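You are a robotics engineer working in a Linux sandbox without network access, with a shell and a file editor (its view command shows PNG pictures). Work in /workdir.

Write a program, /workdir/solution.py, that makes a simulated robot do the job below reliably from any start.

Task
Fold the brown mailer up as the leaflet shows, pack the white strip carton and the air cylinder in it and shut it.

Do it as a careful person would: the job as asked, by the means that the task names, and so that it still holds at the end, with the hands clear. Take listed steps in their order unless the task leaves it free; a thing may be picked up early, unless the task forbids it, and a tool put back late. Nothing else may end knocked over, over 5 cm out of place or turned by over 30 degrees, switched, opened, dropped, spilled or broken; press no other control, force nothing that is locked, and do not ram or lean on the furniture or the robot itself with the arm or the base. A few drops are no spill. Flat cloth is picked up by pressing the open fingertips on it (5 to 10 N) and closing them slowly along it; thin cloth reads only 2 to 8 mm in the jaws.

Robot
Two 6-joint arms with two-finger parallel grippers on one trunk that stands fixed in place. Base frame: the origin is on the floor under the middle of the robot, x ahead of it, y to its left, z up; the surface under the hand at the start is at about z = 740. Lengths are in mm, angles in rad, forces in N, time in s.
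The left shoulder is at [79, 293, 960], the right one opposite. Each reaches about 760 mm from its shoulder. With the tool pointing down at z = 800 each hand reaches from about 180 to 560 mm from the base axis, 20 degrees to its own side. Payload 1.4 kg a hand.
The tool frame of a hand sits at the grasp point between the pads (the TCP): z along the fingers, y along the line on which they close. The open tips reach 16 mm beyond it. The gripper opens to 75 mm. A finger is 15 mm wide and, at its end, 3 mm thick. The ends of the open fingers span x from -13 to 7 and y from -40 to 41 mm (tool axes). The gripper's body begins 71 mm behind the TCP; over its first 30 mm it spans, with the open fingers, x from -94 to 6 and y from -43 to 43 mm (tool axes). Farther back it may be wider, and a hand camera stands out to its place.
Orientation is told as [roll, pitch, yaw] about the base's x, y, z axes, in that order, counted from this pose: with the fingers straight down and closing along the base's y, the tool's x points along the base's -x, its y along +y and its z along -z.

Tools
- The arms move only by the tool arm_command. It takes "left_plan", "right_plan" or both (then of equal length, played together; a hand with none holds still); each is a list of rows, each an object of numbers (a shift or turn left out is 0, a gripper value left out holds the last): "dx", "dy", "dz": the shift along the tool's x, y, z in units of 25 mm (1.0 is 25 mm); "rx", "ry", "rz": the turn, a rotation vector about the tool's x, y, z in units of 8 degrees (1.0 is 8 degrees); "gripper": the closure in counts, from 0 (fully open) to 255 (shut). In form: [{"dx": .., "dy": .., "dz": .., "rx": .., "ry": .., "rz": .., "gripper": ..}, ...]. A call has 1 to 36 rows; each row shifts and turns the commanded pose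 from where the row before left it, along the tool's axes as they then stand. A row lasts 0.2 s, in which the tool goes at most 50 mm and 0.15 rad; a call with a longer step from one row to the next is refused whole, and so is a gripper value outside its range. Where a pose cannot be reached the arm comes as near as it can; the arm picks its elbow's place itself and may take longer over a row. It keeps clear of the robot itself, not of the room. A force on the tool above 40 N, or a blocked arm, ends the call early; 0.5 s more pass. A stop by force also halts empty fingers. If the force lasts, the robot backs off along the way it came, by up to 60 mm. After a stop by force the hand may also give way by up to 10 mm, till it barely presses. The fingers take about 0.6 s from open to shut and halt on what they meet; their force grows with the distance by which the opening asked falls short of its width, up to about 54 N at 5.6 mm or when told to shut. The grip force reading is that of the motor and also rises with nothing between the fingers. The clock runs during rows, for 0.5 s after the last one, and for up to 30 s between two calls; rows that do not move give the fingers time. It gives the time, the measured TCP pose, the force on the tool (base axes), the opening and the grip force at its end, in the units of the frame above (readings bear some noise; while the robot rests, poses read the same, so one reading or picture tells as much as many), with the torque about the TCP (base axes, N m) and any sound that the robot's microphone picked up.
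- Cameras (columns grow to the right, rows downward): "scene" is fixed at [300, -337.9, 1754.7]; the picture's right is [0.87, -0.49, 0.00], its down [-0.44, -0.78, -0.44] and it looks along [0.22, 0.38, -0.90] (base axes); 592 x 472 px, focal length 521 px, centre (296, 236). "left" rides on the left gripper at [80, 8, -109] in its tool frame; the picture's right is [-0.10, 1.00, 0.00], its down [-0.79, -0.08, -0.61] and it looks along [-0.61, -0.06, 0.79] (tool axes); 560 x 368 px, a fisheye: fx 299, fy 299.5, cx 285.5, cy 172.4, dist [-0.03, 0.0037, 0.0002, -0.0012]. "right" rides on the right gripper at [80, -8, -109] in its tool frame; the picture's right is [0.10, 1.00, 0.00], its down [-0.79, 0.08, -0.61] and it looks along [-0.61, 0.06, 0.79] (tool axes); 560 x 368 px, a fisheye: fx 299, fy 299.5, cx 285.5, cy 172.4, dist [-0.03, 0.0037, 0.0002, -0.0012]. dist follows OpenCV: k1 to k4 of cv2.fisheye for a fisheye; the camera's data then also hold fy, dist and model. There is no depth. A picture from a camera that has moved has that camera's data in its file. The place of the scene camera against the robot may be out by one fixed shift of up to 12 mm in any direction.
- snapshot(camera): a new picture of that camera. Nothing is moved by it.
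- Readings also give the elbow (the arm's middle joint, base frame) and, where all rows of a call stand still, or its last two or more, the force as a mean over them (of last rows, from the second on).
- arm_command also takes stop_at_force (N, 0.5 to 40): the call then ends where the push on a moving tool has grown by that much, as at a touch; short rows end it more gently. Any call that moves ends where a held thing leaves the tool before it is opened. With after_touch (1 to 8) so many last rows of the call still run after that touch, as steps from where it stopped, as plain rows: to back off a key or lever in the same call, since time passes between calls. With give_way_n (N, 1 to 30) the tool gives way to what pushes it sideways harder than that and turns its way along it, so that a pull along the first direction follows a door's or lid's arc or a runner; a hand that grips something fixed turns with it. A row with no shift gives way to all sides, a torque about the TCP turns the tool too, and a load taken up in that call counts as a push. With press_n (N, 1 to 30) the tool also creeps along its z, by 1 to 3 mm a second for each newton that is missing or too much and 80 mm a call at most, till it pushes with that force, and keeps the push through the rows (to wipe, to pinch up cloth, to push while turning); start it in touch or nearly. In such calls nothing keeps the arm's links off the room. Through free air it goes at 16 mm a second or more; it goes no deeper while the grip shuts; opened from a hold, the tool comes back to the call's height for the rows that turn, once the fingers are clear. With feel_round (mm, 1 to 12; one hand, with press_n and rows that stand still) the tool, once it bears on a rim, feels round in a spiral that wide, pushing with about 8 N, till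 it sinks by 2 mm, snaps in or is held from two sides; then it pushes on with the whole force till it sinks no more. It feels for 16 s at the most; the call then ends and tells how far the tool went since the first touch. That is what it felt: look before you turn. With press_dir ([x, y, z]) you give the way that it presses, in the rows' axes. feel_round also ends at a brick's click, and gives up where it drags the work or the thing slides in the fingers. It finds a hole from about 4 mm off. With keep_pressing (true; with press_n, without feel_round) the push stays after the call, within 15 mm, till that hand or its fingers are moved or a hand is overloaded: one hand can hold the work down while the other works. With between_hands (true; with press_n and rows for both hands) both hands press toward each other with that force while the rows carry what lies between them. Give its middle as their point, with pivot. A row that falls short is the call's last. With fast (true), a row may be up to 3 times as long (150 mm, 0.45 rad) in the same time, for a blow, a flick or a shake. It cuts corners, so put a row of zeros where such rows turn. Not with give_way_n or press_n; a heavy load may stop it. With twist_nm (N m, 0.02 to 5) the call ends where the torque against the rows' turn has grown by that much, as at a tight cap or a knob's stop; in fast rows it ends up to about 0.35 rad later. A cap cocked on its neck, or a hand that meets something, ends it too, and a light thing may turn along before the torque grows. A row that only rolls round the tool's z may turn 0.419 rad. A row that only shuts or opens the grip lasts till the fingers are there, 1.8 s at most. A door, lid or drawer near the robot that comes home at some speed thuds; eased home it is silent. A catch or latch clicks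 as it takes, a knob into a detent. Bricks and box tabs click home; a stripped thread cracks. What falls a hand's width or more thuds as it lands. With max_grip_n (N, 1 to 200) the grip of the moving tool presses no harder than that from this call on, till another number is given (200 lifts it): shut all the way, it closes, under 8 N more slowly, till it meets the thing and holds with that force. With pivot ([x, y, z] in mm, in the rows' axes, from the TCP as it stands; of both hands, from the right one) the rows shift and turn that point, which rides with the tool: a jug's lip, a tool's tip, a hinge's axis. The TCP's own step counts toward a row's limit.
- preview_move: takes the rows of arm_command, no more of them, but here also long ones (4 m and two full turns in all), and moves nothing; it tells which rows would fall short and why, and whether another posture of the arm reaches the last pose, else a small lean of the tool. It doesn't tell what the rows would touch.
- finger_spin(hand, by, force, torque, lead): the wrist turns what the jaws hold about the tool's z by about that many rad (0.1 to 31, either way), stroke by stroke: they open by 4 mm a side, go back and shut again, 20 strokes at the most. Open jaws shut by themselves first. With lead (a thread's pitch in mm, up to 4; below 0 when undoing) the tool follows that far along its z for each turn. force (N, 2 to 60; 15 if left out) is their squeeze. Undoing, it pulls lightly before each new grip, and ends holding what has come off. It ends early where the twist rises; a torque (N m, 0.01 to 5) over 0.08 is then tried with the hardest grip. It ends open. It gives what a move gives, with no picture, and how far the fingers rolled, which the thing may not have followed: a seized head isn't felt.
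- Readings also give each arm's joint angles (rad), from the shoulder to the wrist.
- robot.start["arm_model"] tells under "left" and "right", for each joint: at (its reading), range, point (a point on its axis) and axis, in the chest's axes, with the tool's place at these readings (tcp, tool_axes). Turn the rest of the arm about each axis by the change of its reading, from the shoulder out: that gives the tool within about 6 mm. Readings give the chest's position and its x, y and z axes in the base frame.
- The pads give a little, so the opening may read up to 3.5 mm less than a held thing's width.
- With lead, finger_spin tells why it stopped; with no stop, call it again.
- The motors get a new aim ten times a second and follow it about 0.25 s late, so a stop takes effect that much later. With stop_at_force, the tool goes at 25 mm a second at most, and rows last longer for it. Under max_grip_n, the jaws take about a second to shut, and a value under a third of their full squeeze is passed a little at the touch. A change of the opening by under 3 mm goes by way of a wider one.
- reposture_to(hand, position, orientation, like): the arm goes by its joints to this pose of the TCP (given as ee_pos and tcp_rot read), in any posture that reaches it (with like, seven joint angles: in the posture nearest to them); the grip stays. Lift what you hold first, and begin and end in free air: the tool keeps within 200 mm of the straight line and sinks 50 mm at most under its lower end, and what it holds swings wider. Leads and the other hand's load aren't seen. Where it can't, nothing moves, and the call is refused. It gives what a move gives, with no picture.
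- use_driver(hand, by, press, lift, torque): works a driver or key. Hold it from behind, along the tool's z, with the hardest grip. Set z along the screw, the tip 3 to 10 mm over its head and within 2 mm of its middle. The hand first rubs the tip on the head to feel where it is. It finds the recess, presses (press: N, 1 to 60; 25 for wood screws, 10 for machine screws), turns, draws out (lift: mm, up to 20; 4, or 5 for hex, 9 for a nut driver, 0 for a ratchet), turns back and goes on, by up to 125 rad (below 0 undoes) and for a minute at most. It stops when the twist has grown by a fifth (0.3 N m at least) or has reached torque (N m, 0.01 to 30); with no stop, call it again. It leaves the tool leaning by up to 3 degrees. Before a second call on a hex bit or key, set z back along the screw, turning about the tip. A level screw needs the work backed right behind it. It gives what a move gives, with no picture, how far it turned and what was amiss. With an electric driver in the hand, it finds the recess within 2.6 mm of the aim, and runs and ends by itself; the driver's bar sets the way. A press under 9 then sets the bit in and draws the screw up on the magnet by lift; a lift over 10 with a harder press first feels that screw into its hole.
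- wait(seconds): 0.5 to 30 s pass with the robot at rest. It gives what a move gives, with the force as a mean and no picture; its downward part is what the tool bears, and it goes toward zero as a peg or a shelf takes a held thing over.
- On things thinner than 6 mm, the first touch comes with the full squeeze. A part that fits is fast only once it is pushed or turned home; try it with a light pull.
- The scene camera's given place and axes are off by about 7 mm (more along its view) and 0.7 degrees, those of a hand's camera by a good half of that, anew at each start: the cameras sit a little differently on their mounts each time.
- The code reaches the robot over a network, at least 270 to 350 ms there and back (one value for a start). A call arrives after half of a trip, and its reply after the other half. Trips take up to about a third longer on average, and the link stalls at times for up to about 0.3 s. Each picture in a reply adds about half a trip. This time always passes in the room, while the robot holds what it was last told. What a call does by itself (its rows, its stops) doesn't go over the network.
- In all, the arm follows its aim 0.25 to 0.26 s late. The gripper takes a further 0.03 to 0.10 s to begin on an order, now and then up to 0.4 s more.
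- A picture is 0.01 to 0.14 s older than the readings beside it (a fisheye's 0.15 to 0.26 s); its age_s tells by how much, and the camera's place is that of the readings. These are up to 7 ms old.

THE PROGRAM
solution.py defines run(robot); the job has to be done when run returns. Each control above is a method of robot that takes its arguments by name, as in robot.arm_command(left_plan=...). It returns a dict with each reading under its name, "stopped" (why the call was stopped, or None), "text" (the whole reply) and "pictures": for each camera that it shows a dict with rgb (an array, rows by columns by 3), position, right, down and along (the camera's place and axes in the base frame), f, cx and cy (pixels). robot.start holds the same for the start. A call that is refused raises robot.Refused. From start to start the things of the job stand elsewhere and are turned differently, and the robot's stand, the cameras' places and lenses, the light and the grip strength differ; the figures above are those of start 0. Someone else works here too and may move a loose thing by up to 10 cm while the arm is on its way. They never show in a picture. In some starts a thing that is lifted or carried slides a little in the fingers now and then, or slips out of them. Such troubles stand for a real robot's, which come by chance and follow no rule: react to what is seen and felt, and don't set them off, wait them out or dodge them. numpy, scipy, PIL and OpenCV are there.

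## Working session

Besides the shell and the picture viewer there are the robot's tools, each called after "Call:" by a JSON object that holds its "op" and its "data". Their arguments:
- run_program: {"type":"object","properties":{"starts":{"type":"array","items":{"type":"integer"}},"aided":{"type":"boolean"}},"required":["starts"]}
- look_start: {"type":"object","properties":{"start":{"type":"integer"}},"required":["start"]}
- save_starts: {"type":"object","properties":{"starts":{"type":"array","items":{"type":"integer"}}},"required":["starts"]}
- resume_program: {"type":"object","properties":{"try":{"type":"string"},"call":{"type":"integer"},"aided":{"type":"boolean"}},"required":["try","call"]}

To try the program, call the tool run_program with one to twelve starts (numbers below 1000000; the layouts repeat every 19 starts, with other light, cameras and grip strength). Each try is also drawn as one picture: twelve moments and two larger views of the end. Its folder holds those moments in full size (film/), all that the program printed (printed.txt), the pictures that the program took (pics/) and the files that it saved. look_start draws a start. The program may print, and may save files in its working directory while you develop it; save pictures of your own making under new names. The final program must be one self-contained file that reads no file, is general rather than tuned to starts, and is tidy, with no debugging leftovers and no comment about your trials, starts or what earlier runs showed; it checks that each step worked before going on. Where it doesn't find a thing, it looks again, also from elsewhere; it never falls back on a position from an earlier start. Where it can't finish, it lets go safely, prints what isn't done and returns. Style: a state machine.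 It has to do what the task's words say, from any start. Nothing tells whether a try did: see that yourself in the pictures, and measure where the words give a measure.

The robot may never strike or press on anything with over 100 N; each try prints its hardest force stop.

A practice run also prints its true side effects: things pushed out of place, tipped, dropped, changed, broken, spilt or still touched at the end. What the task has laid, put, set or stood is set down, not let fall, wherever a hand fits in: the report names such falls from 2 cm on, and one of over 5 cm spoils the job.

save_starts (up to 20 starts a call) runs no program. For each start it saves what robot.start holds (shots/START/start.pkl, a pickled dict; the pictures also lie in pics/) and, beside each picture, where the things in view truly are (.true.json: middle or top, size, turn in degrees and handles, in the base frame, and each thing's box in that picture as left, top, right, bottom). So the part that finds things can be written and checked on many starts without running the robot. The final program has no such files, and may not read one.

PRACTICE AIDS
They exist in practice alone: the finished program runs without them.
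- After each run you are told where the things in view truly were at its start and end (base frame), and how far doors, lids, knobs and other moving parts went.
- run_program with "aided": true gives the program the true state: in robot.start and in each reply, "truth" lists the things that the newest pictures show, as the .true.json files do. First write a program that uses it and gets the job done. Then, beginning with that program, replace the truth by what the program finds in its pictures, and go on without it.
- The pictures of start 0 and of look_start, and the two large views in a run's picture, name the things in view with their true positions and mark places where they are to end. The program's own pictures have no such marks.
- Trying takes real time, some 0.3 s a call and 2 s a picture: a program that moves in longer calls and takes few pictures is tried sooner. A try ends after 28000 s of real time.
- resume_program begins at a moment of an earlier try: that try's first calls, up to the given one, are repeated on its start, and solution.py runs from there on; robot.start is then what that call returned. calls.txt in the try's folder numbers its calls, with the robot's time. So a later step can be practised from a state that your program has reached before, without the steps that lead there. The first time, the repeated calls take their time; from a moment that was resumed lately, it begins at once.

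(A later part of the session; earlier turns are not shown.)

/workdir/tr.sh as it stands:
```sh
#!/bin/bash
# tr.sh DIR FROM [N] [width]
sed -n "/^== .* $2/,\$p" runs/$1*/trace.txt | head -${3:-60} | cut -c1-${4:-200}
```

```bash
cd /workdir && cat src/b_arm.py src/dev.py
```

```text
# ---------------------------------------------------------------- the arms

JOINTS = [0, 1, 3, 4, 5, 6]
TIP = np.array([0, 0, 16.0])
OPEN = 75.0
EASY_JOINTS = np.array([0, .5, 1.5, 1.1, 1.57, 0])
HAND_CORNERS = [(x, y, z) for x, ys, z in ((96, 18, -117), (-94, 44, -56), (6, 44, -82), (-45, 30, -190)) for y in (ys, -ys)]
SHOULDERS = 172                # how far forward the robot's shoulder beam comes, with a margin
GIVE = 1 / np.array([80, 80, 80, 10, 10, 10.0]) + [.001, .001, .001, .009, .009, .009]    # rad per N m
LINK_WEIGHTS = np.array([1.47, .98, .47, .4, .7])[:, None] * [0, 0, -9.81e-3]
# An arm's errors: joint offsets, the camera's mount, the arm's mount and the sag of each joint.
ERROR_MEAN = np.r_[np.zeros(18), np.radians([0, .07, .05, .4, 0, 0])]
ERROR_SIGMA = np.r_[.02, .02, .02, .08, .04, .08, 3, 3, 7, .006, .006, .006, 20, 20, 10, .012, .012, .003,
                    np.radians([.01, .04, .06, .15, .15, .1])]


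class Chain:
    """Kinematics of one arm, in the base frame."""

    def __init__(self, model, chest):
        self.q0 = np.array(model['at'])[JOINTS]
        self.lo, self.hi = np.array(model['range'])[JOINTS].T
        self.points = np.array(model['point'])[JOINTS] + chest
        self.axes = np.array([unit(model['axis'][j]) for j in JOINTS])
        u, _, vt = np.linalg.svd(np.array(model['tool_axes']).T)
        self.tool = pose(np.array(model['tcp']) + chest, u @ vt)

    def frames(self, q):
        R, t = np.eye(3), np.zeros(3)
        points, axes = [], []
        for p, a, d in zip(self.points, self.axes, q - self.q0):
            points.append(R @ p + t)
            axes.append(R @ a)
            S = rot(a * d)
            t = t + R @ (p - S @ p)
            R = R @ S
        return pose(t, R) @ self.tool, np.array(points), np.array(axes)

    def fk(self, q):
        return self.frames(q)[0]

    def ik(self, T, at, q, lo, hi):
        """Joint angles for a pose, and what is left over (mm, rad). At a joint's end the point `at` counts most."""
        q, goal = np.clip(q, lo, hi), apply(T, at)
        for _ in range(40):
            F, points, axes = self.frames(q)
            P = apply(F, at)
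            e = np.r_[goal - P, 40 * rotvec(T[:3, :3] @ F[:3, :3].T)]
            J = np.vstack([np.cross(axes, P - points).T, 40 * axes.T])
            for _ in range(3):
                d = np.linalg.solve(J.T @ J + 10 * np.eye(6), J.T @ e)
                stuck = (q <= lo) & (d < 0) | (q >= hi) & (d > 0)
                if not stuck.any():
                    break
                J[:, stuck] = 0
            if np.abs(d).max() < 5e-5:
                break
            q = np.clip(q + d * min(1.0, 0.3 / np.abs(d).max()), lo, hi)
        return q, (np.linalg.norm(e[:3]), np.linalg.norm(e[3:]) / 40)


class Model:
    """Where a hand and its camera truly are for given joint readings."""

    def __init__(self, start, hand):
        self.chain = Chain(start['arm_model'][hand], np.array(start['chest position']))
        self.lens = inv(read_pose(start, hand)) @ cam_pose(start['pictures'][hand])
        self.root = pose(self.chain.points[0])
        self.error = ERROR_MEAN.copy()

    def load(self, q):
        F, points, axes = self.chain.frames(q)
        centres = np.vstack([(points[1:5] + points[2:6]) / 2, apply(F, [-35, 0, -85])])
        return np.array([np.cross(centres[max(j - 1, 0):] - points[j], LINK_WEIGHTS[max(j - 1, 0):]).sum(0) @ axes[j]
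                         for j in range(6)])

    def mount(self, e):
        return self.root @ twist(e[12:18]) @ inv(self.root)

    def tool(self, q, e=None, load=None):
        e = self.error if e is None else e
        load = self.load(q) if load is None else load
        return self.mount(e) @ self.chain.fk(q + e[:6] + e[18:] * load)

    def camera(self, e=None):
        return self.lens @ twist((self.error if e is None else e)[6:12])

    def solve(self, way, q):
        """Joint readings that truly bring the hand to the way, and by how much they miss it (mm, rad)."""
        c, e = self.chain, self.error
        shift = e[:6] + e[18:] * self.load(q)
        q, miss = c.ik(inv(self.mount(e)) @ way.T, way.at, q + shift, c.lo + shift + .03, c.hi + shift - .03)
        return q - e[:6] - e[18:] * self.load(q - shift), miss

    def command(self, way, q):
        """The pose to ask for so that the soft arm comes to the way and pushes there as it says."""
        q, miss = self.solve(way, q)
        F, points, axes = self.chain.frames(q)
        torque = np.cross(axes, apply(F, way.at) - points) @ way.push / 1000
        return q, self.chain.fk(q + torque * GIVE), miss


class Way:
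    """A hand's pose, told by the place P of its point `at`, with the push of that point and the jaws' width."""

    def __init__(self, P, R, at=TIP, push=(0, 0, 0), width=None):
        self.P, self.at, self.push = (np.array(v, float) for v in (P, at, push))
        self.R, self.width = R, width

    @property
    def T(self):
        return pose(self.P - self.R @ self.at, self.R)

    def but(self, **changes):
        return Way(**{**self.__dict__, **changes})

    def shifted(self, x=0, y=0, z=0):
        return self.but(P=self.P + (x, y, z))

    def moved(self, X):
        return Way(apply(X, self.P), X[:3, :3] @ self.R, self.at, X[:3, :3] @ self.push, self.width)

    def sided(self, hand):
        """The way itself for the left hand, its mirror image for the right."""
        S = np.diag([1.0, SIGN[hand], 1])
        return Way(S @ self.P, S @ self.R @ S, S @ self.at, S @ self.push, self.width)

    def toward(self, other, s):
        at = self.at + s * (other.at - self.at)
        a, b = apply(self.T, at), apply(other.T, at)
        return Way(a + s * (b - a), self.R @ rot(s * rotvec(self.R.T @ other.R)), at,
                   self.push + s * (other.push - self.push), other.width)


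class Arms:
    """Moves the hands through ways given in the base frame."""

    def __init__(self, robot):
        self.robot, self.reading, self.clicks = robot, robot.start, 0
        self.model = {h: Model(robot.start, h) for h in HANDS}
        self.way, self.q, self.asked = {}, {}, {}
        for h in HANDS:
            self.sync(h)

    def joints(self, hand):
        return np.array(self.reading[hand + '_joint angles'])[JOINTS]

    def tool(self, hand):
        return self.model[hand].tool(self.joints(hand))

    def width(self, hand):
        return self.reading[hand + '_width']

    def lag(self, hand):
        """How far the hand's point is from where it was sent."""
        way = self.way[hand]
        return way.P - apply(self.tool(hand), way.at)

    def sync(self, hand):
        T = self.tool(hand)
        self.way[hand], self.q[hand] = Way(apply(T, TIP), T[:3, :3]), self.joints(hand)
        self.asked[hand] = read_pose(self.reading, hand)

    def span(self, hand, P):
        """The distance of points from the arm's upright first axis."""
        return np.linalg.norm((P - self.model[hand].root[:3, 3])[..., :2], axis=-1)

    def stance(self, hand, P, heading=None):
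        """A hand's easy orientation at P: upright when near, leaning toward its shoulder when far."""
        out = P - self.model[hand].root[:3, 3]
        bearing = math.degrees(math.atan2(out[1], out[0]))
        tilt = np.clip((self.span(hand, P) - 410) / 4, 0, 50)
        return rz(bearing) @ ry(-tilt) @ aim(-bearing / 2 if heading is None else heading - bearing)

    def reaches(self, hand, way, margin=0):
        """Whether the hand gets there with some travel left in each joint, and clear of the robot's shoulders."""
        model = self.model[hand]
        q, miss = model.solve(way, EASY_JOINTS)
        spare = np.minimum(q - model.chain.lo, model.chain.hi - q).min()
        return miss[0] < 1 and miss[1] < .01 and spare > .12 and apply(way.T, HAND_CORNERS)[:, 0].min() > SHOULDERS + margin

    def rows(self, paths, step, turn):
        """For each hand the (way, joints, pose to ask for) of every row; the hands take each leg together."""
        rows = {h: [(self.way[h], self.q[h], self.asked[h])] for h in paths}
        for k in range(max(map(len, paths.values()))):
            legs = {h: (rows[h][-1][0], path[min(k, len(path) - 1)]) for h, path in paths.items()}
            count = 1
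            for h, (a, b) in legs.items():
                far, angle = gap(rows[h][-1][2], self.model[h].command(b, rows[h][-1][1])[1])
                count = max(count, np.linalg.norm(apply(a.T, b.at) - b.P) / step, gap(a.T, b.T)[1] / turn,
                            far / 42, angle / .13, np.linalg.norm(a.push - b.push) / 4)
            count = math.ceil(count - 1e-6)
            for i in range(count):
                ends, parts = {}, 1
                for h, (a, b) in legs.items():
                    way = a.toward(b, (i + 1) / count)
                    q, asked, miss = self.model[h].command(way, rows[h][-1][1])
                    self.missed(h, miss)
                    far, angle = gap(rows[h][-1][2], asked)
                    ends[h], parts = (way, q, rows[h][-1][2], asked), max(parts, int(max(far / 49, angle / .148)) + 1)
                for h, (way, q, before, asked) in ends.items():
                    rows[h] += [(way, q, blend(before, asked, (j + 1) / parts)) for j in range(parts)]
        return {h: r[1:] for h, r in rows.items()}

    def missed(self, hand, miss):
        if miss[0] > 15 or miss[1] > .5:
            raise Trouble(f'a pose is out of the {hand} arm\'s reach')

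    def go(self, paths, step=35, turn=0.12, rest=0, retries=3, keep=False, **options):
        """Takes hands through their ways. With keep, a held thing that leaves the jaws ends the move."""
        rows = {h: r + r[-1:] * rest for h, r in self.rows(paths, step, turn).items()}
        while all(rows.values()):
            before = {h: [self.asked[h]] + [row[2] for row in r] for h, r in rows.items()}
            self.reading = self.robot.arm_command(**{h + '_plan': [self.row(h, *row) for row in r[:36]] for h, r in rows.items()}, **options)
            self.clicks += 'click' in self.reading['text']
            if self.reading['stopped']:
                rest_of = self.recover(rows, retries, keep)
                return self.go(rest_of, step, turn, rest, retries - 1, keep, **options)
            done = 36
            for key, text in self.reading.items():
                if 'out of reach' in key:
                    done = self.fell_short(key.split()[0], text, before)
            rows = {h: r[done:] for h, r in rows.items()}

    def fell_short(self, hand, text, asked):
        """A row that fell short ends its call. A little is let pass; gives the number of rows that ran."""
        done = int(re.search(r'row (\d+)', text)[1])
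        short = [float(v) for v in re.search(r'short by ([\d.]+) mm and ([\d.]+)', text).groups()]
        self.asked.update({h: poses[done] for h, poses in asked.items()})
        row = gap(asked[hand][done - 1], asked[hand][done])
        self.asked[hand] = blend(asked[hand][done], asked[hand][done - 1], min(1, max(short[0] / (row[0] + 1), short[1] / (row[1] + .02))))
        if short[0] > 25 or short[1] > .2:
            for h in asked:
                self.sync(h)
            raise Trouble(f'a pose is out of the {hand} arm\'s reach ({text})')
        return done

    def recover(self, rows, retries, keep):
        """After a stop both hands have let up. One that pinned the work presses again. Gives the ways that are left."""
        why = self.reading['stopped']
        number, let_go = re.search(r'row (\d+)', why), 'left the tool' in why
        pressing = {h: self.way[h] for h in HANDS if h not in rows and self.presses(h)}
        for h in HANDS:
            self.sync(h)
        if let_go and keep:
            raise Slip('a thing slipped out of the jaws')
        if not (retries and (let_go or any(f'({h} hand)' in why for h in pressing))):
            raise Trouble(f'a move was cut short ({why})')
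        for h, way in pressing.items():
            self.press(h, way)
        done = int(number[1]) if number else 36
        return {h: [row[0] for row in r[min(max(done - 2, 0), len(r) - 1):]] for h, r in rows.items()}

    def presses(self, hand):
        return bool(self.way[hand].push[2] < -10)

    def press(self, hand, way):
        """Sets a hand down on the work and builds up its push, less of it if the robot takes the arm for blocked."""
        for share in (1, .85, .7):
            try:
                return self.go({hand: [way.but(push=(0, 0, 0)), way.but(push=share * way.push)]}, step=5, retries=0)
            except Trouble as trouble:
                if 'blocked' not in str(trouble):
                    raise
        raise Trouble(f'the {hand} hand could not pin the mailer')

    def travel(self, hand, way, **how):
        """Goes straight to a way, turning the hand the way round that its wrist allows."""
        model, here = self.model[hand], self.way[hand].but(push=(0, 0, 0))
        roll = model.solve(way, EASY_JOINTS)[0][5] - self.q[hand][5]
        half = here.toward(way, .5)
        options = [half, half.but(R=half.R @ rz(180))]
        self.go({hand: [min(options, key=lambda w: abs(model.solve(w, self.q[hand])[0][5] - self.q[hand][5] - roll / 2)), way]}, **how)

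    def row(self, hand, way, q, asked):
        D = inv(self.asked[hand]) @ asked
        v = np.r_[D[:3, 3] / 25, rotvec(D[:3, :3]) / math.radians(8)]
        row = dict(zip(('dx', 'dy', 'dz', 'rx', 'ry', 'rz'), v.round(5).tolist()))
        if way.width is not None:
            row['gripper'] = round(255 * (1 - way.width / OPEN))
        self.way[hand], self.q[hand], self.asked[hand] = way, q, asked
        return row

    def anchor(self):
        """Sets the commanded poses anew, as they creep over many relative steps. The hands must be in free air."""
        for h in HANDS:
            R = self.asked[h][:3, :3] @ DOWN
            angles = [math.atan2(R[2, 1], R[2, 2]), -math.asin(R[2, 0]), math.atan2(R[1, 0], R[0, 0])]
            try:
                self.reading = self.robot.reposture_to(hand=h, position=self.asked[h][:3, 3].tolist(), orientation=angles,
                                                       like=self.reading[h + '_joint angles'])
            except self.robot.Refused:
                pass

    def wait(self, seconds):
        self.reading = self.robot.wait(seconds=seconds)

# ---- development harness
import pickle, glob, sys, traceback, builtins, time
def print(*a, loud=False):
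    with open('trace.txt', 'a') as f: builtins.print(*a, file=f)
    if loud: builtins.print(*a)
SHORT = {'front wall':'front','back wall':'back','left outer wall':'left outer','left wall top':'left top','left inner wall':'left inner','right outer wall':'right outer','right wall top':'right top','right inner wall':'right inner','left lid wing':'left wing','right lid wing':'right wing','tuck flap':'flap','lid flap':'flap'}
ABBR = {'front':'F','back':'B','left front ear':'LFe','right front ear':'RFe','left back ear':'LBe','right back ear':'RBe','left outer':'Lo','left top':'Lt','left inner':'Li','right outer':'Ro','right top':'Rt','right inner':'Ri','left wing':'Lw','right wing':'Rw'}
def true_state(r):
    """(pose or None, angles, tilt)"""
    A = {}; M = None; tilt = None; src = []; dst = []
    for t in r.get('truth', []):
        n = t['name'][13:]; n = SHORT.get(n, n)
        if 'now' in t and t['name'].startswith('brown'):
            A[n] = t['now']
            p = {'front': (-59, 0), 'back': (59, 0), 'left outer': (0, 103.4), 'right outer': (0, -103.4)}.get(n)
            if p: src.append(p); dst.append(t['pivot'][:2])
        if t['name'] == 'brown mailer':
            M = pose((t['centre'][0], t['centre'][1], 740), rz(t['yaw'] + 90)); tilt = (t['tilt'], t['centre'][2] - 741); src.append((0, 0)); dst.append(t['centre'][:2])
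    if M is not None and len(src) >= 4:
        s, d = np.array(src, float) @ [1, 1j], np.array(dst, float) @ [1, 1j]
        w = ((d - d.mean()) * np.conj(s - s.mean())).sum(); w /= abs(w); c = d.mean() - w * s.mean()
        M = on_table(c.real, c.imag, np.degrees(np.angle(w)))
    return M, A, tilt
def state_text(M, A, tilt=None):
    o = [] if M is None else ['M(%.0f,%.0f,%.1f%s)' % (M[0, 3], M[1, 3], yaw_of(M), ' t%g z%g' % tilt if tilt and any(tilt) else '')]
    return ' '.join(o + ['%s=%.0f' % (ABBR.get(n, n), a) for n, a in sorted(A.items()) if abs(a) >= .5])
class Spy:
    def __init__(s, robot, n=0):
        s.robot, s.start, s.n, s.log, s.job, s.last = robot, robot.start, n, [('start', robot.start, None)], None, ''
        s.Refused = robot.Refused
    G = None
    def truth(s): return s.log[-1][1]
    def gauge(s, job):
        M = true_state(s.start)[0]
        for l in s.log:
            if l[0].startswith('snap') and 'scene' in l[1]['pictures']: M = true_state(l[1])[0]; break
        if M is None: return
        s.G = job.box @ inv(M); print('gauge', (job.box - M)[:2, 3].round(1), 'yaw %.1f' % yaw_of(s.G))
        for h in HANDS: print(h, ((job.arms.model[h].error - ERROR_MEAN) / ERROR_SIGMA).round(1).tolist())
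    def compare(s, job, angles, sd, share):
        M, A, _ = true_state(s.truth()); o = ['   see %.2f' % share, state_text(job.box, {})]
        if M is not None and s.G is not None:
            D = inv(s.G @ M) @ job.box; o.append('err(%.1f,%.1f,%.1f)' % (*D[:2, 3], yaw_of(D)))
        o.append('sd(%.1f,%.1f,%.1f)' % (sd['x'], sd['y'], sd['yaw']))
        print(*o, *['%s=%.0f~%.0f/%s' % (ABBR.get(n, n), a, sd[n], '%.0f' % A[n] if n in A else '?') for n, a in angles.items() if abs(a) > 3 or abs(A.get(n, 0)) > 3])
    def compare_item(s, name, value, place):
        o = ['   item', name, '%.2f' % value, '(%.0f,%.0f,%.0f)' % (*place[:2, 3], yaw_of(place))]
        for t in s.truth().get('truth', []):
            if t['name'] == {'carton': 'white strip carton', 'cylinder': 'air cylinder'}[name] and s.G is not None:
                D = inv(s.G @ on_table(*t['centre'][:2], t['yaw'])) @ place; o.append('err(%.1f,%.1f,%.1f)' % (*D[:2, 3], wrap(yaw_of(D), 180)))
        print(*o)
    def __getattr__(s, name):
        def call(**k):
            s.n += 1
            r = getattr(s.robot, name)(**k); j = s.job
            f = sys._getframe(1)
            while f.f_back and f.f_code.co_name in ('go', 'move', 'travel', 'look', 'wait', 'firmly', 'recover', 'press', 'fit', '<dictcomp>', '<listcomp>'): f = f.f_back
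            tag = '%s:%d' % (f.f_code.co_name[:9], f.f_lineno - f.f_code.co_firstlineno)
            s.log.append((('snap ' if name == 'snapshot' else 'go ') + '%d %s' % (s.n, tag), {**j.arms.reading, **{a: v for a, v in r.items() if a != 'text'}}, dict(G=s.G, scene=j.eyes.scene, box=j.box.copy(), angles=dict(j.angles), asked=dict(j.arms.asked), err={h: j.arms.model[h].error.copy() for h in HANDS})))
            v = lambda x, d=0: '(' + ','.join('%.*f' % (d, a) for a in x) + ')'
            o = []
            for h in HANDS:
                if h + '_plan' in k:
                    w = j.arms.way[h]; T = j.arms.model[h].tool(np.array(r[h + '_joint angles'])[JOINTS]); B = inv(j.box)
                    o.append(h[0] + v(apply(B, w.P)) + 'd' + v(apply(B @ T, w.at) - apply(B, w.P)) + 'F' + v(B[:3, :3] @ r[h + '_force']) + 'w%.0f' % r[h + '_width'] + ('g%.0f' % r[h + '_grasp_force'] if w.width and r[h + '_grasp_force'] > 4 else ''))
            if name == 'reposture_to': o.append(k['hand'] + v(np.array(r[k['hand'] + '_ee_pos']) - k['position'], 1) + ' t=%.1f' % r['time_s'])
            if name == 'snapshot': o.append('#%d %s' % (sum(l[0].startswith('snap') for l in s.log) - 1, k['camera']))
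            st = true_state(r); st = (state_text(st[0], {}, st[2]), state_text(None, st[1])); parts = [st[0]] * bool(st[0]) + st[1].split()
            new = [p for p in parts if p not in s.last]; s.last = parts if parts else s.last
            extra = ['%s: %s' % (a, str(b)[:110]) for a, b in r.items() if ('out of reach' in a or 'sound' in a or 'hear' in a or a != 'text' and isinstance(b, str) and 'click' in b or a == 'stopped') and b]
            extra += [l[:120] for l in r.get('text', '').split('\n') if re.search('click|sound|heard|thud', l)]
            print(s.n, tag, *o, *new, *extra)
            return r
        return call
def run(robot):
    import __main__
    n = 0
    if RESUME:
        d, n = '/workdir/runs/' + RESUME[0], RESUME[1]
        saved = pickle.load(open(d + '/ck_%d.pkl' % n, 'rb'))
    spy = Spy(robot, n)
    if RESUME:
        spy.start = saved['start']; spy.G = saved['G']; job = Job(spy); spy.job = job
        job.arms.way = {h: Way(**w) for h, w in saved['way'].items()}; job.arms.q = saved['q']; job.arms.asked = saved['asked']; job.arms.reading = {**saved['reading'], **robot.start}
        for h in HANDS: job.arms.model[h].error = saved['err'][h]
        job.__dict__.update(saved['job']); state = FIRST or saved['state']
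        if 'eyes' in saved: job.eyes.__dict__.update(saved['eyes'])
    else:
        job = Job(spy); spy.job = job; state = FIRST or 'survey'
    seen = []; fails = 0
    first = {k: v for k, v in spy.start.items() if k != 'text'}
    def mark(state):
        a = job.arms
        ck = dict(G=spy.G, state=state, start=first, way={h: w.__dict__ for h, w in a.way.items()}, q=a.q, asked=a.asked, reading=a.reading, err={h: a.model[h].error for h in HANDS}, job={k: v for k, v in job.__dict__.items() if k not in ('arms', 'eyes')})
        if hasattr(job, 'eyes'): ck['eyes'] = {k: v for k, v in job.eyes.__dict__.items() if k != 'arms'}
        pickle.dump(ck, open('ck_%d.pkl' % spy.n, 'wb'))
        print('==', spy.n, state, 't=%.0f' % a.reading['time_s'], time.strftime('%H:%M:%S'))
    try:
        if RESUME: job.see()
        while state:
            mark(state)
            seen.append(state)
            if state == LAST or seen.count(state) > (9 if state == 'turn_blank' else 3 if state.startswith('roll') else 4): break
            try:
                state = getattr(job, state.split()[0])(*state.split()[1:])
            except (Trouble, robot.Refused):
                e = sys.exc_info(); print('TROUBLE', spy.n, state, str(e[1])[:120], [(f.name, f.lineno) for f in traceback.extract_tb(e[2])][1:4], loud=True)
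                fails += 1
                if fails > 4 or state in ('tuck',): break
                job.let_go()
                if state != 'survey': job.see(shift=20, turn=8)
        print('END', state, 't=%.0f' % job.arms.reading['time_s'], spy.last, loud=True)
    except Exception:
        e = sys.exc_info(); print('ERROR', repr(e[1]), [(f.name, f.lineno) for f in traceback.extract_tb(e[2])], loud=True)
    finally:
        pickle.dump(spy.log, open('log.pkl', 'wb'))
```

```bash
cd /workdir && sed -n 276,496p src/e_job.py
```

```text
                #% print('park', name, spot[:2, 3], yaw_of(spot))
                return spot
        raise Trouble(f'there is no room for the {name}')

    def drag(self, goal):
        """Slides the flat blank toward the goal under two fingertips, set far apart on small panels."""
        spots = [(x, s * y, CARD) for x, y in ((-90, 127), (0, 135), (90, 127), (185, 115), (265, 0), (-90, 0)) for s in (1, -1)]
        for share in (1, .7, .5, .3):
            stops = [blend(self.box, goal, s) for s in np.linspace(0, share, 7)]
            tracks = [np.array([apply(T, spot) for T in stops]) for spot in spots]
            handy = {h: [t for t in tracks if t[:, 0].min() > 268 and self.arms.span(h, t).max() < 530] for h in HANDS}
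            pairs = [((a - b)[:, 1].min(), a, b) for a in handy['left'] for b in handy['right']]
            apart, *pair = max(pairs, key=lambda p: p[0], default=(0,))
            if apart > 190:
                break
        else:
            raise Trouble('the blank lies out of reach')
        ways = {h: [Way(P, self.arms.stance(h, P), push=2.5 * unit(v + 1e-6) + (0, 0, -4.5), width=0)
                    for P, v in zip(track, np.gradient(track, axis=0))] for h, track in zip(HANDS, pair)}
        both = lambda k, *legs: {h: [ways[h][k].shifted(z=z).but(push=(0, 0, -f)) for z, f in legs] for h in HANDS}
        self.arms.go(both(0, (45, 0), (10, 0)))
        self.arms.go(both(0, (0, 0), (0, 4.5)), step=6)
        self.arms.go(ways, step=16, turn=.08)
        self.arms.go(both(-1, (0, 4), (0, 0), (10, 0), (45, 0)), step=15)
        self.arms.go({h: [Way((330, 270, TABLE + 130), aim(), width=0).sided(h)] for h in HANDS})
        self.box = stops[-1]

    def turn_blank(self):
        x, y, yaw = SIDEWAYS
        left = yaw - yaw_of(self.box)
        if abs(left) < 5 and np.hypot(*(self.box[:2, 3] - (x, y))) < 12:
            self.arms.anchor()
            return 'crease_back'
        stages = max(1, math.ceil(abs(left) / 62))
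        goal = blend(self.box, on_table(x, y, yaw), 1 / stages)
        self.drag(blend(self.box, goal, 1.15))
        self.see(shift=20, turn=8)
        return 'turn_blank'

    def pinch(self, hand, grip, wide=50):
        """Shuts the jaws, which stand round a card, and tells whether they hold it."""
        self.move({hand: [grip.but(width=wide)]}, step=10)
        self.move({hand: [grip]}, rest=1)
        if self.arms.width(hand) > 1.2:
            return True
        self.move({hand: [grip.but(width=wide)]})
        return False

    def scoop(self, hand, y, z, grip):
        """Slides one jaw, at the height z, under a raised edge at y and takes the edge. Tells whether that worked."""
        low = lambda dy, dz: Way((grip.P[0], y + dy, z + dz), lean(54), (0, 28, 16), width=56)
        self.move({hand: [low(18, 12), low(10, 0)]}, step=20)
        self.move({hand: [low(-15, 0)]}, step=7)
        #@ **self.arms.later
        if abs(self.frame[:3, 1] @ self.arms.lag(hand)) < 9 and self.pinch(hand, grip, 56):
            return True
        self.move({hand: [low(20, 16)]})
        return False

    def take_edge(self, hand, names, creases, lifted, grip):
        """Takes the free edge of a strip of panels between the jaws, which end at the grip.

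        If the strip lies flat, a fingertip is pressed against the edge, rolled in under it and lifts it till the creases stand at
        the angles `lifted`. The edge then stays far enough off the table for a jaw to go under it.
        """
        x, y = grip.P[0], creases[-1]
        edge = lambda deep, **how: by_edge(x, creases, [self.angles.get(name, 0) for name in names], deep, **how)
        height = edge(0).P[2]
        if height > 55:
            self.move({hand: [edge(-35, width=50).shifted(z=30), edge(-25, width=50)]})
            if self.pinch(hand, edge(20)):
                return
            raise Trouble('a raised edge was missed')
        self.move({hand: [Way((x, y + 15, 95), lean(14, 6), width=0)]})
        if height > 12 and self.scoop(hand, y, 4, grip):
            return
        pry = lambda dy, z, out, heading, tilt, *push: Way((x, y + dy, z), lean(out, heading, tilt), (6.5, -3, 16), (0, *push), 0)
        arc = [by_edge(x, creases, s * np.array(lifted), deep=14).P for s in (.7, 1)]
        for _ in range(5):
            self.move({hand: [pry(14, 40, 14, 6, 0, 0, 0), pry(11, 14, 14, 6, 0, 0, 0)]})
            self.move({hand: [pry(7, 0, 14, 6, 0, 0, -2), pry(0, 0, 14, 6, 0, -5, -2)]}, step=4)
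            self.move({hand: [pry(0, 0, 14, 6, 0, -8, -1), pry(0, 5, 14, 6, -8, -8, 0), pry(0, 10, 14, 6, -25, -8, 0), pry(0, 11, 16, -15, -25, -8, 0),
                              pry(-1, 18, 38, -15, -25, -4, 0), pry(-3, 32, 54, -15, -22, -3, 0)]}, step=4)
            self.move({hand: [pry(-15, 42, 58, -10, -15, -1, 0), *[pry(P[1] - y, P[2], 56, -3, -5, 0, 0) for P in arc]]}, step=9, turn=.1)
            self.move({hand: [pry(arc[0][1] - y, arc[0][2], 56, 0, 0, 0, 0), pry(16, 45, 54, 0, 0, 0, 0)]}, step=20)
            if self.scoop(hand, y, 4, grip):
                return
        raise Trouble('an edge of the blank could not be lifted')

    def pin_from_front(self):
        """Pins the base with the right hand, which comes from above in case the blank has tipped onto its lid."""
        hold = Way((-15, 20, CARD), lean(52), (0, 3, 16), width=0)
        if not self.arms.presses('right'):
            self.move({'right': [hold.but(P=(-15, 130, 135), R=lean(35)), hold.but(P=(-15, 35, 115), R=lean(28))]})
            self.move({'right': [hold.but(P=(-15, 22, 35), R=lean(35)), hold.shifted(z=14)]}, step=18, rest=1)
            self.press('right', hold)

    def crease_back(self):
        """Raises the back wall by the lid's far edge, to give it a first bend."""
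        arc = lambda *angles, **how: by_edge(0, BACK, angles, **how)
        self.doubt('back', 'lid', 'tilt', by=15)
        self.pin_from_front()
        #@ later=dict(back=9, lid=10, flap=9)
        self.take_edge('left', ('back', 'lid', 'flap'), BACK, (29, 13, 4), arc(12, 4, 2))
        #@ back=80, lid=2, flap=0
        self.move({'left': [*[arc(a, b, 0, pull=3) for a, b in ((18, 6), (28, 3), (40, 3), (53, 3), (66, 3)) if a > self.angles.get('back', 0)],
                            arc(82, 1, 0, pull=2)]}, step=12)
        #@ back=48, lid=0
        self.move({'left': [arc(66, 0, 0), arc(48, 0, 0)]}, step=20)
        self.angles.update(back=30, lid=5)
        self.check_pinch('left')
        return 'crease_front'

    def check_pinch(self, hand):
        if self.arms.width(hand) < 1.2:
            raise Trouble(f'the card is not in the {hand} hand')

    def crease_front(self):
        """Tips the blank by its lid, so that the right hand can take the front wall and give it a first bend."""
        x, tip = -15, 26
        arc = lambda *angles, **how: by_edge(0, BACK, angles, **how)
        if not 1.2 < self.arms.width('left') < 6:
            return 'crease_back'
        self.move({'right': [Way((-15, 30, 20), lean(55)), Way((x, 140, 75), lean(50))]})
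        #@ M=self.box @ about((59, 0, 0), (0, 1, 0), 13), later={}
        self.move({'left': [arc(32, 0, 0), arc(17, 0, 0)]}, step=12)
        if not self.scoop('right', 120, 14, by_edge(x, (-59, 121.5), [tip])):
            raise Trouble('the front wall was not caught')
        self.move({'left': [arc(17, 0, 0, width=50), arc(22, 0, 0, deep=-20, width=50).but(R=lean(60))]}, step=20)
        bend = lambda angle, **how: by_edge(x, FRONT, [angle], **how)
        #@ front=34
        self.move({'right': [bend(32), bend(45, down=2.5)]}, step=8)
        self.check_pinch('right')
        #@ front=19
        self.move({'right': [bend(30), bend(30, width=30), bend(30, deep=-20, width=30), Way((x, 145, 80), lean(45))]}, step=12)
        self.pin_from_front()
        self.see({'front': 13}, 15, 4)
        return 'back_wall'

    def back_wall(self):
        """Pushes the back wall far over and holds it there, so that it springs back to about upright."""
        x, start = -10, self.angles['back']
        if start > 72:
            return 'front_wall'
        self.doubt('back')
        push = lambda *steps: [on_wall(x, 59, a, 52, lean(out), f, width=0) for a, out, f in steps if a > start]
        ways = push((48, 72, 0), (60, 68, 1), (75, 60, 3), (88, 52, 5), (100, 45, 6), (115, 35, 7), (128, 25, 8), (140, 15, 12))
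        self.pin_from_front()
        self.move({'left': [Way((x, 290, 90), lean(62), width=0), Way((x, 220, 45), lean(68)), Way((x, 121, 30), lean(72))]})
        #@ back=140
        self.move({'left': ways}, step=8)
        self.arms.wait(8)
        #@ back=84
        self.move({'left': push((125, 25, 4), (105, 40, 2), (84, 50, 0)) + [Way((x, 90, 55), lean(50))]}, step=12)
        self.see({'back': 82})
        return 'back_wall'

    def front_wall(self):
        """The same for the front wall, while the left hand pins the base from over the lid."""
        x, start = np.clip(314 - apply(self.frame, (0, -59, 0))[0], -32, 0), self.angles['front']
        if start > 72:
            return 'turn_back'
        self.doubt('front')
        push = lambda *steps: [on_wall(x, 59, a, 51, lean(out, 0, tilt), f, width=0) for a, out, tilt, f in steps if a > start]
        under = lambda r, off: on_wall(x, 59, start, r, lean(54), off=off, width=0)
        hold = Way((x + 77, 10, CARD), lean(0, 0, 3), width=0)
        clear = [Way((-15, 30, 25), lean(50))] * self.arms.presses('right') + [Way((x, 145, 75), lean(50), width=0), Way((x, 142, 18), lean(56))]
        if self.arms.presses('left'):
            self.move({'right': clear})
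        else:
            self.move({'left': OVER_LID + [Way((20, 0, 110), lean(0, 0, 10)), hold.shifted(z=14)], 'right': clear}, rest=1)
            self.press('left', hold, 22, -2)
        #@ front=30
        self.move({'right': [Way((x, 132, 4), lean(54), width=0), under(51, 8.5)]}, step=8)
        #@ front=140
        self.move({'right': push((25, 58, 0, 3), (48, 62, 0, 3.5), (70, 60, 8, 4), (90, 58, 12, 4.5), (110, 56, 12, 5.5), (126, 53, 12, 7), (140, 50, 12, 10))}, step=8, turn=.08)
        self.arms.wait(8)
        #@ front=84
        self.move({'right': push((125, 52, 12, 4), (105, 52, 10, 2), (84, 50, 8, 0)) + [Way((x, 105, 62), lean(45))]}, step=12)
        self.see({'front': 81})
        return 'front_wall'

    def turn_back(self):
        """Takes the mailer by its front wall and slides it round till the lid is on the far side."""
        goal, heading = on_table(*STRAIGHT), 90
        if self.arms.presses('left'):
            self.move({'left': [self.here('left').but(push=(0, 0, 0)), Way((35, 5, 130), lean(0, 0, 15)), *OVER_LID[:1:-1], Way((-60, 330, 200), lean(0, 0, 10))],
                       'right': [Way((-10, 140, 95), lean(25))]})
            self.see()
        if gap(self.box, goal)[0] < 12 and abs(yaw_of(self.box)) < 4:
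            return 'ears right'
        if yaw_of(self.box) > 60:
            goal, heading = blend(self.box, goal, .5), -90
        slant = 90 - self.angles['front']
        grip = lambda box, width=PINCH: Way((-59 - 38 * sind(slant), 0, 38), ry(-slant) @ aim(heading), width=width).moved(box)
        self.arms.go({'right': [Way((-115, 0, 100), aim(min(heading, 0)), width=40).moved(self.box), grip(self.box, 40).shifted(z=55), grip(self.box, 40)]}, rest=1)
        self.arms.go({'right': [grip(self.box)]}, rest=1)
        self.check_pinch('right')
        #@ M=goal
        self.arms.go({'right': [grip(blend(self.box, goal, s)) for s in (.25, .5, .75, 1)]}, step=15, turn=.08)
        self.box = goal
        self.arms.go({'right': [grip(goal, 40)]}, rest=1)
        self.arms.go({'right': [grip(goal, 40).shifted(z=55), Way((-115, 0, 100), aim(0)).moved(goal)]})
        self.see()
        return 'turn_back'

    def rise(self, hand):
        """The ways that take a hand out of the box and to its own side."""
        now = self.here(hand).but(push=(0, 0, 0))
        return [now, now.but(P=(now.P[0] - 25, now.P[1] + 12, 95)) if now.P[2] < 90 else now, Way((-45, 200, 130), lean(20, 0, 15))]

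    def hold(self, hand, z=CARD):
        """Pins the base to the table, through what lies on it up to the height z."""
        way = Way((-14, 8 - z / 3, z), lean(23 - z / 5, 0, 25), (6.5, 3, 16), width=0)
        if not self.arms.presses(hand):
            self.move({h: self.rise(h) for h in HANDS})
            self.move({hand: [way.but(P=(-45, 150, 110)), way.but(P=(-40, 20, 95)), way.shifted(z=14)]})
            self.press(hand, way)

    def front_ear(self, hand):
        at = lambda a, out, heading, back, f, off=4: on_panel('left front ear', (-83, 142), {**self.angles, 'left front ear': a}, lean(out, heading, 0, back), f, off, width=0)
```

```bash
cd /workdir && ./tr.sh 056_start9 'roll_side left' 140 190
```

```text
== 187 roll_side left t=503 23:34:30
188 hold:4 l(-45,200,130)d(1,3,2)F(3,2,0)w45 r(-45,-200,130)d(1,1,1)F(-0,2,-0)w0
189 hold:5 r(-14,-7,17)d(-3,1,1)F(-2,-1,3)w0 M(374,6,0.3) B=80 F=83 lid=7
190 hold:6 r(-14,-7,3)d(-7,-4,-6)F(-2,2,15)w0 M(374,6,0.5)
191 roll_side:15 l(-6,189,71)d(1,0,0)F(-1,1,1)w50
192 roll_side:17 l(-6,99,92)d(-1,-0,-1)F(-0,2,0)w56 Li=81 Lo=60 Lt=4
193 roll_side:19 l(-6,78,88)d(-1,1,1)F(4,2,-4)w57 F=82 LBe=87 LFe=87 Li=75 Lo=78 Lt=3
194 roll_side:19 l(-5,67,82)d(-3,0,1)F(-0,1,-1)w56 LBe=90 LFe=90 Li=72 Lo=90 Lt=2
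195 roll_side:20 #35 scene
196 roll_side:22 l(-6,65,75)d(-2,-1,-1)F(-1,0,1)w52 M(374,6,0.3) Li=84 Lt=5
197 roll_side:22 l(-4,65,68)d(-4,0,-5)F(0,1,1)w48 LBe=89 LFe=89 Li=102 Lo=86 Lt=6
198 roll_side:22 l(-2,65,64)d(-7,-1,-6)F(0,0,1)w45 LBe=90 LFe=90 Li=106 Lo=90 Lt=7
199 roll_side:22 l(-0,68,58)d(-8,-1,-5)F(1,-0,1)w41 LBe=89 LFe=89 Li=114 Lo=89 Lt=8
200 roll_side:22 l(1,72,50)d(-8,-2,-2)F(-3,2,2)w36 LBe=90 LFe=90 Li=121 Lo=90 Lt=9
201 roll_side:22 l(2,78,43)d(-9,-4,-0)F(-2,1,0)w29 M(374,6,0.2) Li=132
202 roll_side:22 l(3,85,36)d(-8,-6,4)F(-4,3,5)w24g5 M(374,6,0.3) Li=129 Lt=21
203 roll_side:22 l(2,93,28)d(-8,-6,10)F(1,-1,-1)w17 M(373,7,0.5) Li=122 Lt=40 stopped: stopped in row 3 (left hand): the held thing left the tool; the commanded pose is now the measured one
204 roll_side:22 r(-14,-7,3)d(-9,-3,-6)F(1,1,15)w0 Li=123 right hand out of reach, approached as far as the arm can: row 5 (row 5: the arm would meet the robot's body; short by 15.0 mm and 0
205 roll_side:22 l(2,93,28)d(-5,-7,5)F(-3,2,4)w17 Lt=42
206 latch:4 l(-6,100,32)d(-0,-4,1)F(-1,2,-0)w19 M(372,8,1.4 t0 z1) B=81 Li=125 Lt=41 stopped: stopped in row 3 (left hand): the held thing left the tool; the commanded pose is now the measur
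207 latch:4 r(-14,-7,3)d(-11,-3,-6)F(1,4,12)w0 M(369,6,0.3) Li=122 Lt=53 right hand out of reach, approached as far as the arm can: row 6 (row 6: the arm would meet the robot's body; short b
208 latch:4 l(-6,100,32)d(0,-1,0)F(0,-1,0)w11g5 M(369,6,0.3 t0 z1) Li=121 Lt=54 stopped: stopped in row 3 (left hand): the held thing left the tool; the commanded pose is now the measured on
209 latch:4 r(-14,-7,3)d(-12,-1,-6)F(1,2,11)w0 M(369,6,0.2) right hand out of reach, approached as far as the arm can: row 6 (row 6: the arm would meet the robot's body; short by 21.0 mm and
210 latch:4 l(-6,100,32)d(-0,-2,1)F(-0,0,0)w11g4 B=82 Lt=55
211 latch:5 l(-36,100,69)d(-7,-2,5)F(-4,1,9)w11 M(373,4,-1.9) Li=120 Lt=57
212 latch:7 l(-36,100,66)d(-7,-1,7)F(-7,1,17)w10 Li=118 Lt=61
213 latch:7 l(-36,100,66)d(-7,-1,6)F(-8,1,22)w10 Li=112 Lt=66
214 latch:7 l(-36,100,66)d(-8,0,3)F(-7,1,28)w10 B=83 F=83 Li=108 Lt=70
215 latch:7 l(-36,100,66)d(-8,0,3)F(-6,1,27)w9g26 Lt=73
216 latch:7 l(-36,100,66)d(-10,2,1)F(-7,1,32)w9g25 Li=107
217 latch:7 l(-36,100,66)d(-10,0,0)F(-6,2,31)w11 B=84 F=84 Li=97 Lt=83 heard: click, click heard: click, click
218 latch:10 #36 scene Li=96 Lt=84
219 latch:11 l(-36,100,85)d(-3,-1,-4)F(-0,2,0)w11 Li=97 Lt=82
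220 latch:22 l(-36,100,85)d(-2,-0,-3)F(1,-1,-1)w28
221 latch:23 l(-20,100,100)d(-3,3,-3)F(-1,-1,-1)w28
222 roll_side:25 l(-45,200,130)d(1,2,-2)F(1,-1,-0)w28
223 see:3 #37 scene
   see 0.90 M(370,4,-1.3) err(-0.3,0.8,-0.1) sd(0.6,0.4,0.2) F=83~2/84 B=84~1/84 lid=7~2/7 LFe=86~1/90 LBe=87~1/90 Lo=89~1/90 Lt=93~5/82 Li=93~5/97 RFe=94~7/86 RBe=77~7/80
== 223 roll_side left t=568 23:35:59
== 223 crease_side right t=568 23:35:59
224 hold:4 l(-45,200,130)d(-1,1,0)F(1,-0,0)w28 r(-45,-200,130)d(-6,-4,1)F(2,1,0)w0 M(373,4,-2.0)
225 hold:5 l(-14,7,17)d(-3,3,-1)F(-4,3,2)w0 M(373,4,-1.9) B=84 F=84 lid=7
226 hold:6 l(-14,7,3)d(-4,6,-4)F(-1,1,19)w0
227 take_edge:14 r(-6,-250,95)d(-7,-6,5)F(-2,0,0)w0 M(373,4,-1.8)
228 take_edge:20 r(-6,-246,14)d(-5,-8,8)F(-3,-0,2)w0 M(373,4,-1.9)
229 take_edge:21 r(-6,-235,0)d(-7,8,7)F(-5,0,2)w0
230 take_edge:22 r(-6,-232,32)d(-3,2,9)F(1,1,0)w0
231 take_edge:24 r(-6,-194,74)d(-6,-9,-1)F(0,-0,-3)w0
232 take_edge:25 r(-6,-251,45)d(-5,-7,4)F(-1,1,0)w0 M(373,4,-2.1) lid=7
233 scoop:3 r(-6,-245,4)d(-3,-13,5)F(-0,-2,2)w56
234 scoop:4 r(-6,-220,4)d(-5,-13,1)F(2,-2,-2)w56 M(373,4,-1.9)
235 scoop:8 r(-6,-255,20)d(-7,-9,3)F(0,1,-1)w56 M(373,4,-2.1) lid=7
236 take_edge:20 r(-6,-246,14)d(-5,-10,6)F(0,-1,1)w0 M(373,4,-1.9)
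237 take_edge:21 r(-6,-235,0)d(-7,11,6)F(0,-0,1)w0
238 take_edge:22 r(-6,-232,32)d(-5,3,9)F(-0,0,-1)w0
239 take_edge:24 r(-6,-194,74)d(-6,-9,-1)F(2,-2,-2)w0 M(373,3,-2.1)
240 take_edge:25 r(-6,-251,45)d(-8,-7,6)F(0,-0,1)w0 lid=7
241 scoop:3 r(-6,-245,4)d(-6,-13,6)F(0,-0,1)w56 M(373,3,-1.9)
242 scoop:4 r(-6,-220,4)d(-8,-11,2)F(1,-0,-1)w56
243 scoop:8 r(-6,-255,20)d(-9,-5,5)F(-0,1,-1)w56
244 take_edge:20 r(-6,-246,14)d(-7,-10,7)F(-3,-0,2)w0
245 take_edge:21 r(-6,-235,0)d(-9,9,7)F(-1,-1,1)w0
246 take_edge:22 r(-6,-232,32)d(-5,3,10)F(4,-1,-1)w0
247 take_edge:24 r(-6,-194,74)d(-6,-8,-0)F(1,-1,-1)w0
248 take_edge:25 r(-6,-251,45)d(-6,-7,6)F(-2,1,0)w0 M(373,3,-2.1) lid=7
249 scoop:3 r(-6,-245,4)d(-6,-12,6)F(-4,1,2)w56 M(373,3,-1.9)
250 scoop:4 r(-6,-220,4)d(-10,-12,2)F(3,-2,-3)w56
251 scoop:8 r(-6,-255,20)d(-10,-6,3)F(-0,1,-1)w56
252 take_edge:20 r(-6,-246,14)d(-5,-10,6)F(2,1,0)w0
253 take_edge:21 r(-6,-235,0)d(-9,10,5)F(-2,-2,1)w0
254 take_edge:22 r(-6,-232,32)d(-6,3,9)F(-2,1,2)w0
255 take_edge:24 r(-6,-194,74)d(-5,-7,-1)F(2,-2,-2)w0
256 take_edge:25 r(-6,-251,45)d(-7,-7,7)F(-3,2,1)w0 M(373,3,-2.1) lid=7
257 scoop:3 r(-6,-245,4)d(-5,-11,7)F(0,0,1)w56 M(373,3,-1.9)
258 scoop:4 r(-6,-220,4)d(-9,-15,1)F(0,-4,1)w56
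259 scoop:8 r(-6,-255,20)d(-9,-6,4)F(-2,2,-1)w55
260 take_edge:20 r(-6,-246,14)d(-5,-9,7)F(-1,-1,2)w0
261 take_edge:21 r(-6,-235,0)d(-9,10,8)F(-1,-1,2)w0
262 take_edge:22 r(-6,-232,32)d(-6,4,8)F(-3,1,2)w0
263 take_edge:24 r(-6,-194,74)d(-7,-7,-1)F(1,-1,-2)w0
264 take_edge:25 r(-6,-251,45)d(-6,-6,4)F(-2,2,-0)w0 M(373,3,-2.1) lid=7
265 scoop:3 r(-6,-245,4)d(-9,-10,4)F(-3,1,2)w56 M(373,3,-1.9)
266 scoop:4 r(-6,-220,4)d(-9,-11,2)F(1,-1,-0)w56
267 scoop:8 r(-6,-255,20)d(-11,-6,2)F(-1,1,-2)w56
TROUBLE 267 crease_side right an edge of the blank could not be lifted [('crease_side', 1358), ('take_edge', 1155)]
268 let_go:6 l(-33,23,40)d(2,-0,-2)F(-1,0,-1)w0g44 M(374,3,-1.9) lid=7
269 let_go:6 r(-6,-291,46)d(-8,-5,6)F(1,-0,-1)w56 M(374,3,-1.8) Lw=1
270 stand_asi:6 l(-33,23,260)d(-4,2,-3)F(-1,0,-2)w0g44 M(374,3,-2.0) flap=-1 RBe=80
271 stand_asi:7 l(-80,404,305)d(2,0,-1)F(3,-0,1)w74 M(374,3,-2.1) B=84
272 stand_asi:6 r(-6,-291,170)d(-5,-2,4)F(-0,-1,-2)w56
273 stand_asi:7 r(-128,-547,305)d(-2,8,17)F(1,1,-1)w74 M(374,3,-2.0) LBe=90 LFe=90 Li=97 Lo=90 Lt=82 Lw=1
274 anchor:6 left(1.6,0.9,-1.3) t=682.4
275 anchor:6 right(0.5,0.7,2.0) t=683.4
276 see:3 #38 scene
   see 1.01 M(370,3,-1.4) err(-1.4,0.5,-0.1) sd(0.5,0.4,0.2) F=86~1/? B=83~1/? lid=7~2/? LFe=87~1/90 LBe=87~1/90 Lo=90~1/90 Lt=94~5/82 Li=92~5/97 RFe=94~7/? RBe=76~6/? Ro=10~6/? Ri=-14~9/?
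== 276 crease_side right t=683 23:37:51
277 hold:4 l(-45,200,130)d(0,0,1)F(-1,1,0)w74 r(-45,-200,130)d(1,-4,3)F(-1,-0,1)w74 RBe=80 RFe=86
278 hold:5 l(-14,7,17)d(-1,-0,1)F(-1,1,1)w0 M(374,3,-1.9) B=84 F=84 lid=7
279 hold:6 l(-14,7,3)d(-4,4,-3)F(-2,1,18)w0
280 take_edge:14 r(-6,-250,95)d(-0,1,3)F(-5,1,0)w0 M(374,3,-1.8)
281 take_edge:20 r(-6,-246,14)d(2,-1,4)F(-0,0,2)w0 M(374,3,-1.9)
282 take_edge:21 r(-6,-235,0)d(1,4,2)F(1,-5,3)w0
283 take_edge:22 r(-6,-232,32)d(1,11,6)F(1,0,-1)w0 Ri=1 Rt=1
284 take_edge:24 r(-6,-194,74)d(0,-2,-3)F(2,-1,-1)w0
285 take_edge:25 r(-6,-251,45)d(1,1,0)F(-2,1,1)w0 M(374,3,-1.8) lid=7
286 scoop:3 r(-6,-245,4)d(3,-1,0)F(-3,1,3)w56 M(374,3,-1.9)
287 scoop:4 r(-6,-220,4)d(3,-12,-1)F(0,-8,4)w56
288 scoop:8 r(-6,-255,20)d(-3,0,-2)F(2,-1,-1)w56
289 take_edge:20 r(-6,-246,14)d(1,0,1)F(-0,0,1)w0
290 take_edge:21 r(-6,-235,0)d(-1,4,1)F(-1,-6,3)w0
291 take_edge:22 r(-6,-232,32)d(-0,3,3)F(-1,-2,-0)w0 Ri=7 Ro=10 Rt=8
292 take_edge:24 r(-6,-194,74)d(0,-6,-5)F(1,-3,-1)w0 Ri=10 Ro=25 Rt=11
293 take_edge:25 r(-6,-251,45)d(-1,3,-1)F(-2,1,-0)w0 M(374,3,-1.8) lid=7 Ri=1
294 scoop:3 r(-6,-245,4)d(1,-2,1)F(0,1,0)w56 M(374,3,-1.9) Ro=6
295 scoop:4 r(-6,-220,4)d(0,-3,-1)F(2,-1,-1)w56
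296 pinch:2 r(-6,-203,55)d(1,-0,-0)F(3,-1,-2)w56 Ri=2 Ro=14 Rt=2
297 pinch:3 r(-6,-203,55)d(1,-2,-1)F(0,-0,-1)w2g58 Ri=6 Ro=22 Rt=6
298 crease_si:11 r(-6,-118,114)d(1,-7,-0)F(1,-3,0)w2g58 M(374,3,-1.4 t0 z1) RFe=87 Ri=4 Ro=76 Rt=5
299 crease_si:12 M(374,3,-1.7)
300 crease_si:14 r(-6,-184,72)d(1,0,4)F(2,-1,4)w2g58 RFe=86 Ri=21 Ro=29 Rt=15
301 crease_si:16 l(-45,200,130)d(-1,-0,-4)F(-4,-2,-0)w0 M(375,3,-2.0) Lw=1 RBe=80 Rt=14
302 crease_si:18 r(-6,-149,46)d(1,-0,-2)F(-2,-3,1)w2g58 M(378,6,-3.0 t0 z1) F=84 Ri=106 Rt=10
303 crease_si:19 Ro=0
304 crease_si:21 r(-6,-145,85)d(-1,-1,-3)F(-0,-1,-1)w2g58 M(373,9,-2.8 t1 z3) Ri=74 Ro=28 Rt=4
305 crease_si:23 r(-20,-215,150)d(2,0,-1)F(1,2,1)w45 M(373,10,-2.0) LBe=90 Ri=61 Ro=20 Rt=1
306 see:3 #39 scene
   see 0.87 M(370,11,-2.0) err(-1.0,1.7,-0.7) sd(0.5,0.5,0.2) F=86~1/? B=83~1/? lid=8~2/? LFe=86~2/90 LBe=87~1/90 Lo=90~1/90 Lt=94~5/82 Li=92~5/97 RFe=95~7/86 RBe=76~7/80 Ro=31~5/20 Ri=47~9/
== 306 crease_side right t=758 23:39:26
== 306 roll_side right t=758 23:39:26
307 hold:4 l(-45,200,130)d(1,-1,-1)F(-1,-1,-0)w0 r(-45,-200,130)d(2,-1,1)F(2,-1,0)w45
308 hold:5 l(-14,7,17)d(-1,0,-2)F(-3,1,2)w0 M(373,10,-2.6) B=84 F=84 lid=7
309 hold:6 l(-14,7,3)d(-2,4,-3)F(-1,-1,18)w0
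310 roll_side:15 r(-6,-185,75)d(2,-1,2)F(-1,-1,1)w50 M(373,10,-2.5) Ro=20
311 roll_side:17 r(-6,-99,92)d(-0,1,1)F(3,-2,-2)w56 RBe=84 Ri=79 Ro=62 Rt=4
312 roll_side:19 r(-6,-78,88)d(-0,1,1)F(4,-2,-3)w57 RBe=88 RFe=88 Ri=74 Ro=81 Rt=3
313 roll_side:19 r(-6,-68,82)d(-1,0,1)F(-1,-3,-0)w55 RBe=90 RFe=90 Ri=72 Ro=90
314 roll_side:20 #40 scene
315 roll_side:22 r(-6,-65,75)d(-2,-1,-4)F(-0,-1,-0)w52 Ri=88 Rt=5
316 roll_side:22 r(-5,-64,70)d(-4,-1,-6)F(2,0,-1)w49 RBe=89 RFe=89 Ri=98 Ro=89 Rt=7
317 roll_side:22 r(-3,-64,65)d(-7,-2,-7)F(-1,-0,-0)w45 LBe=90 Ri=105 Rt=8
```

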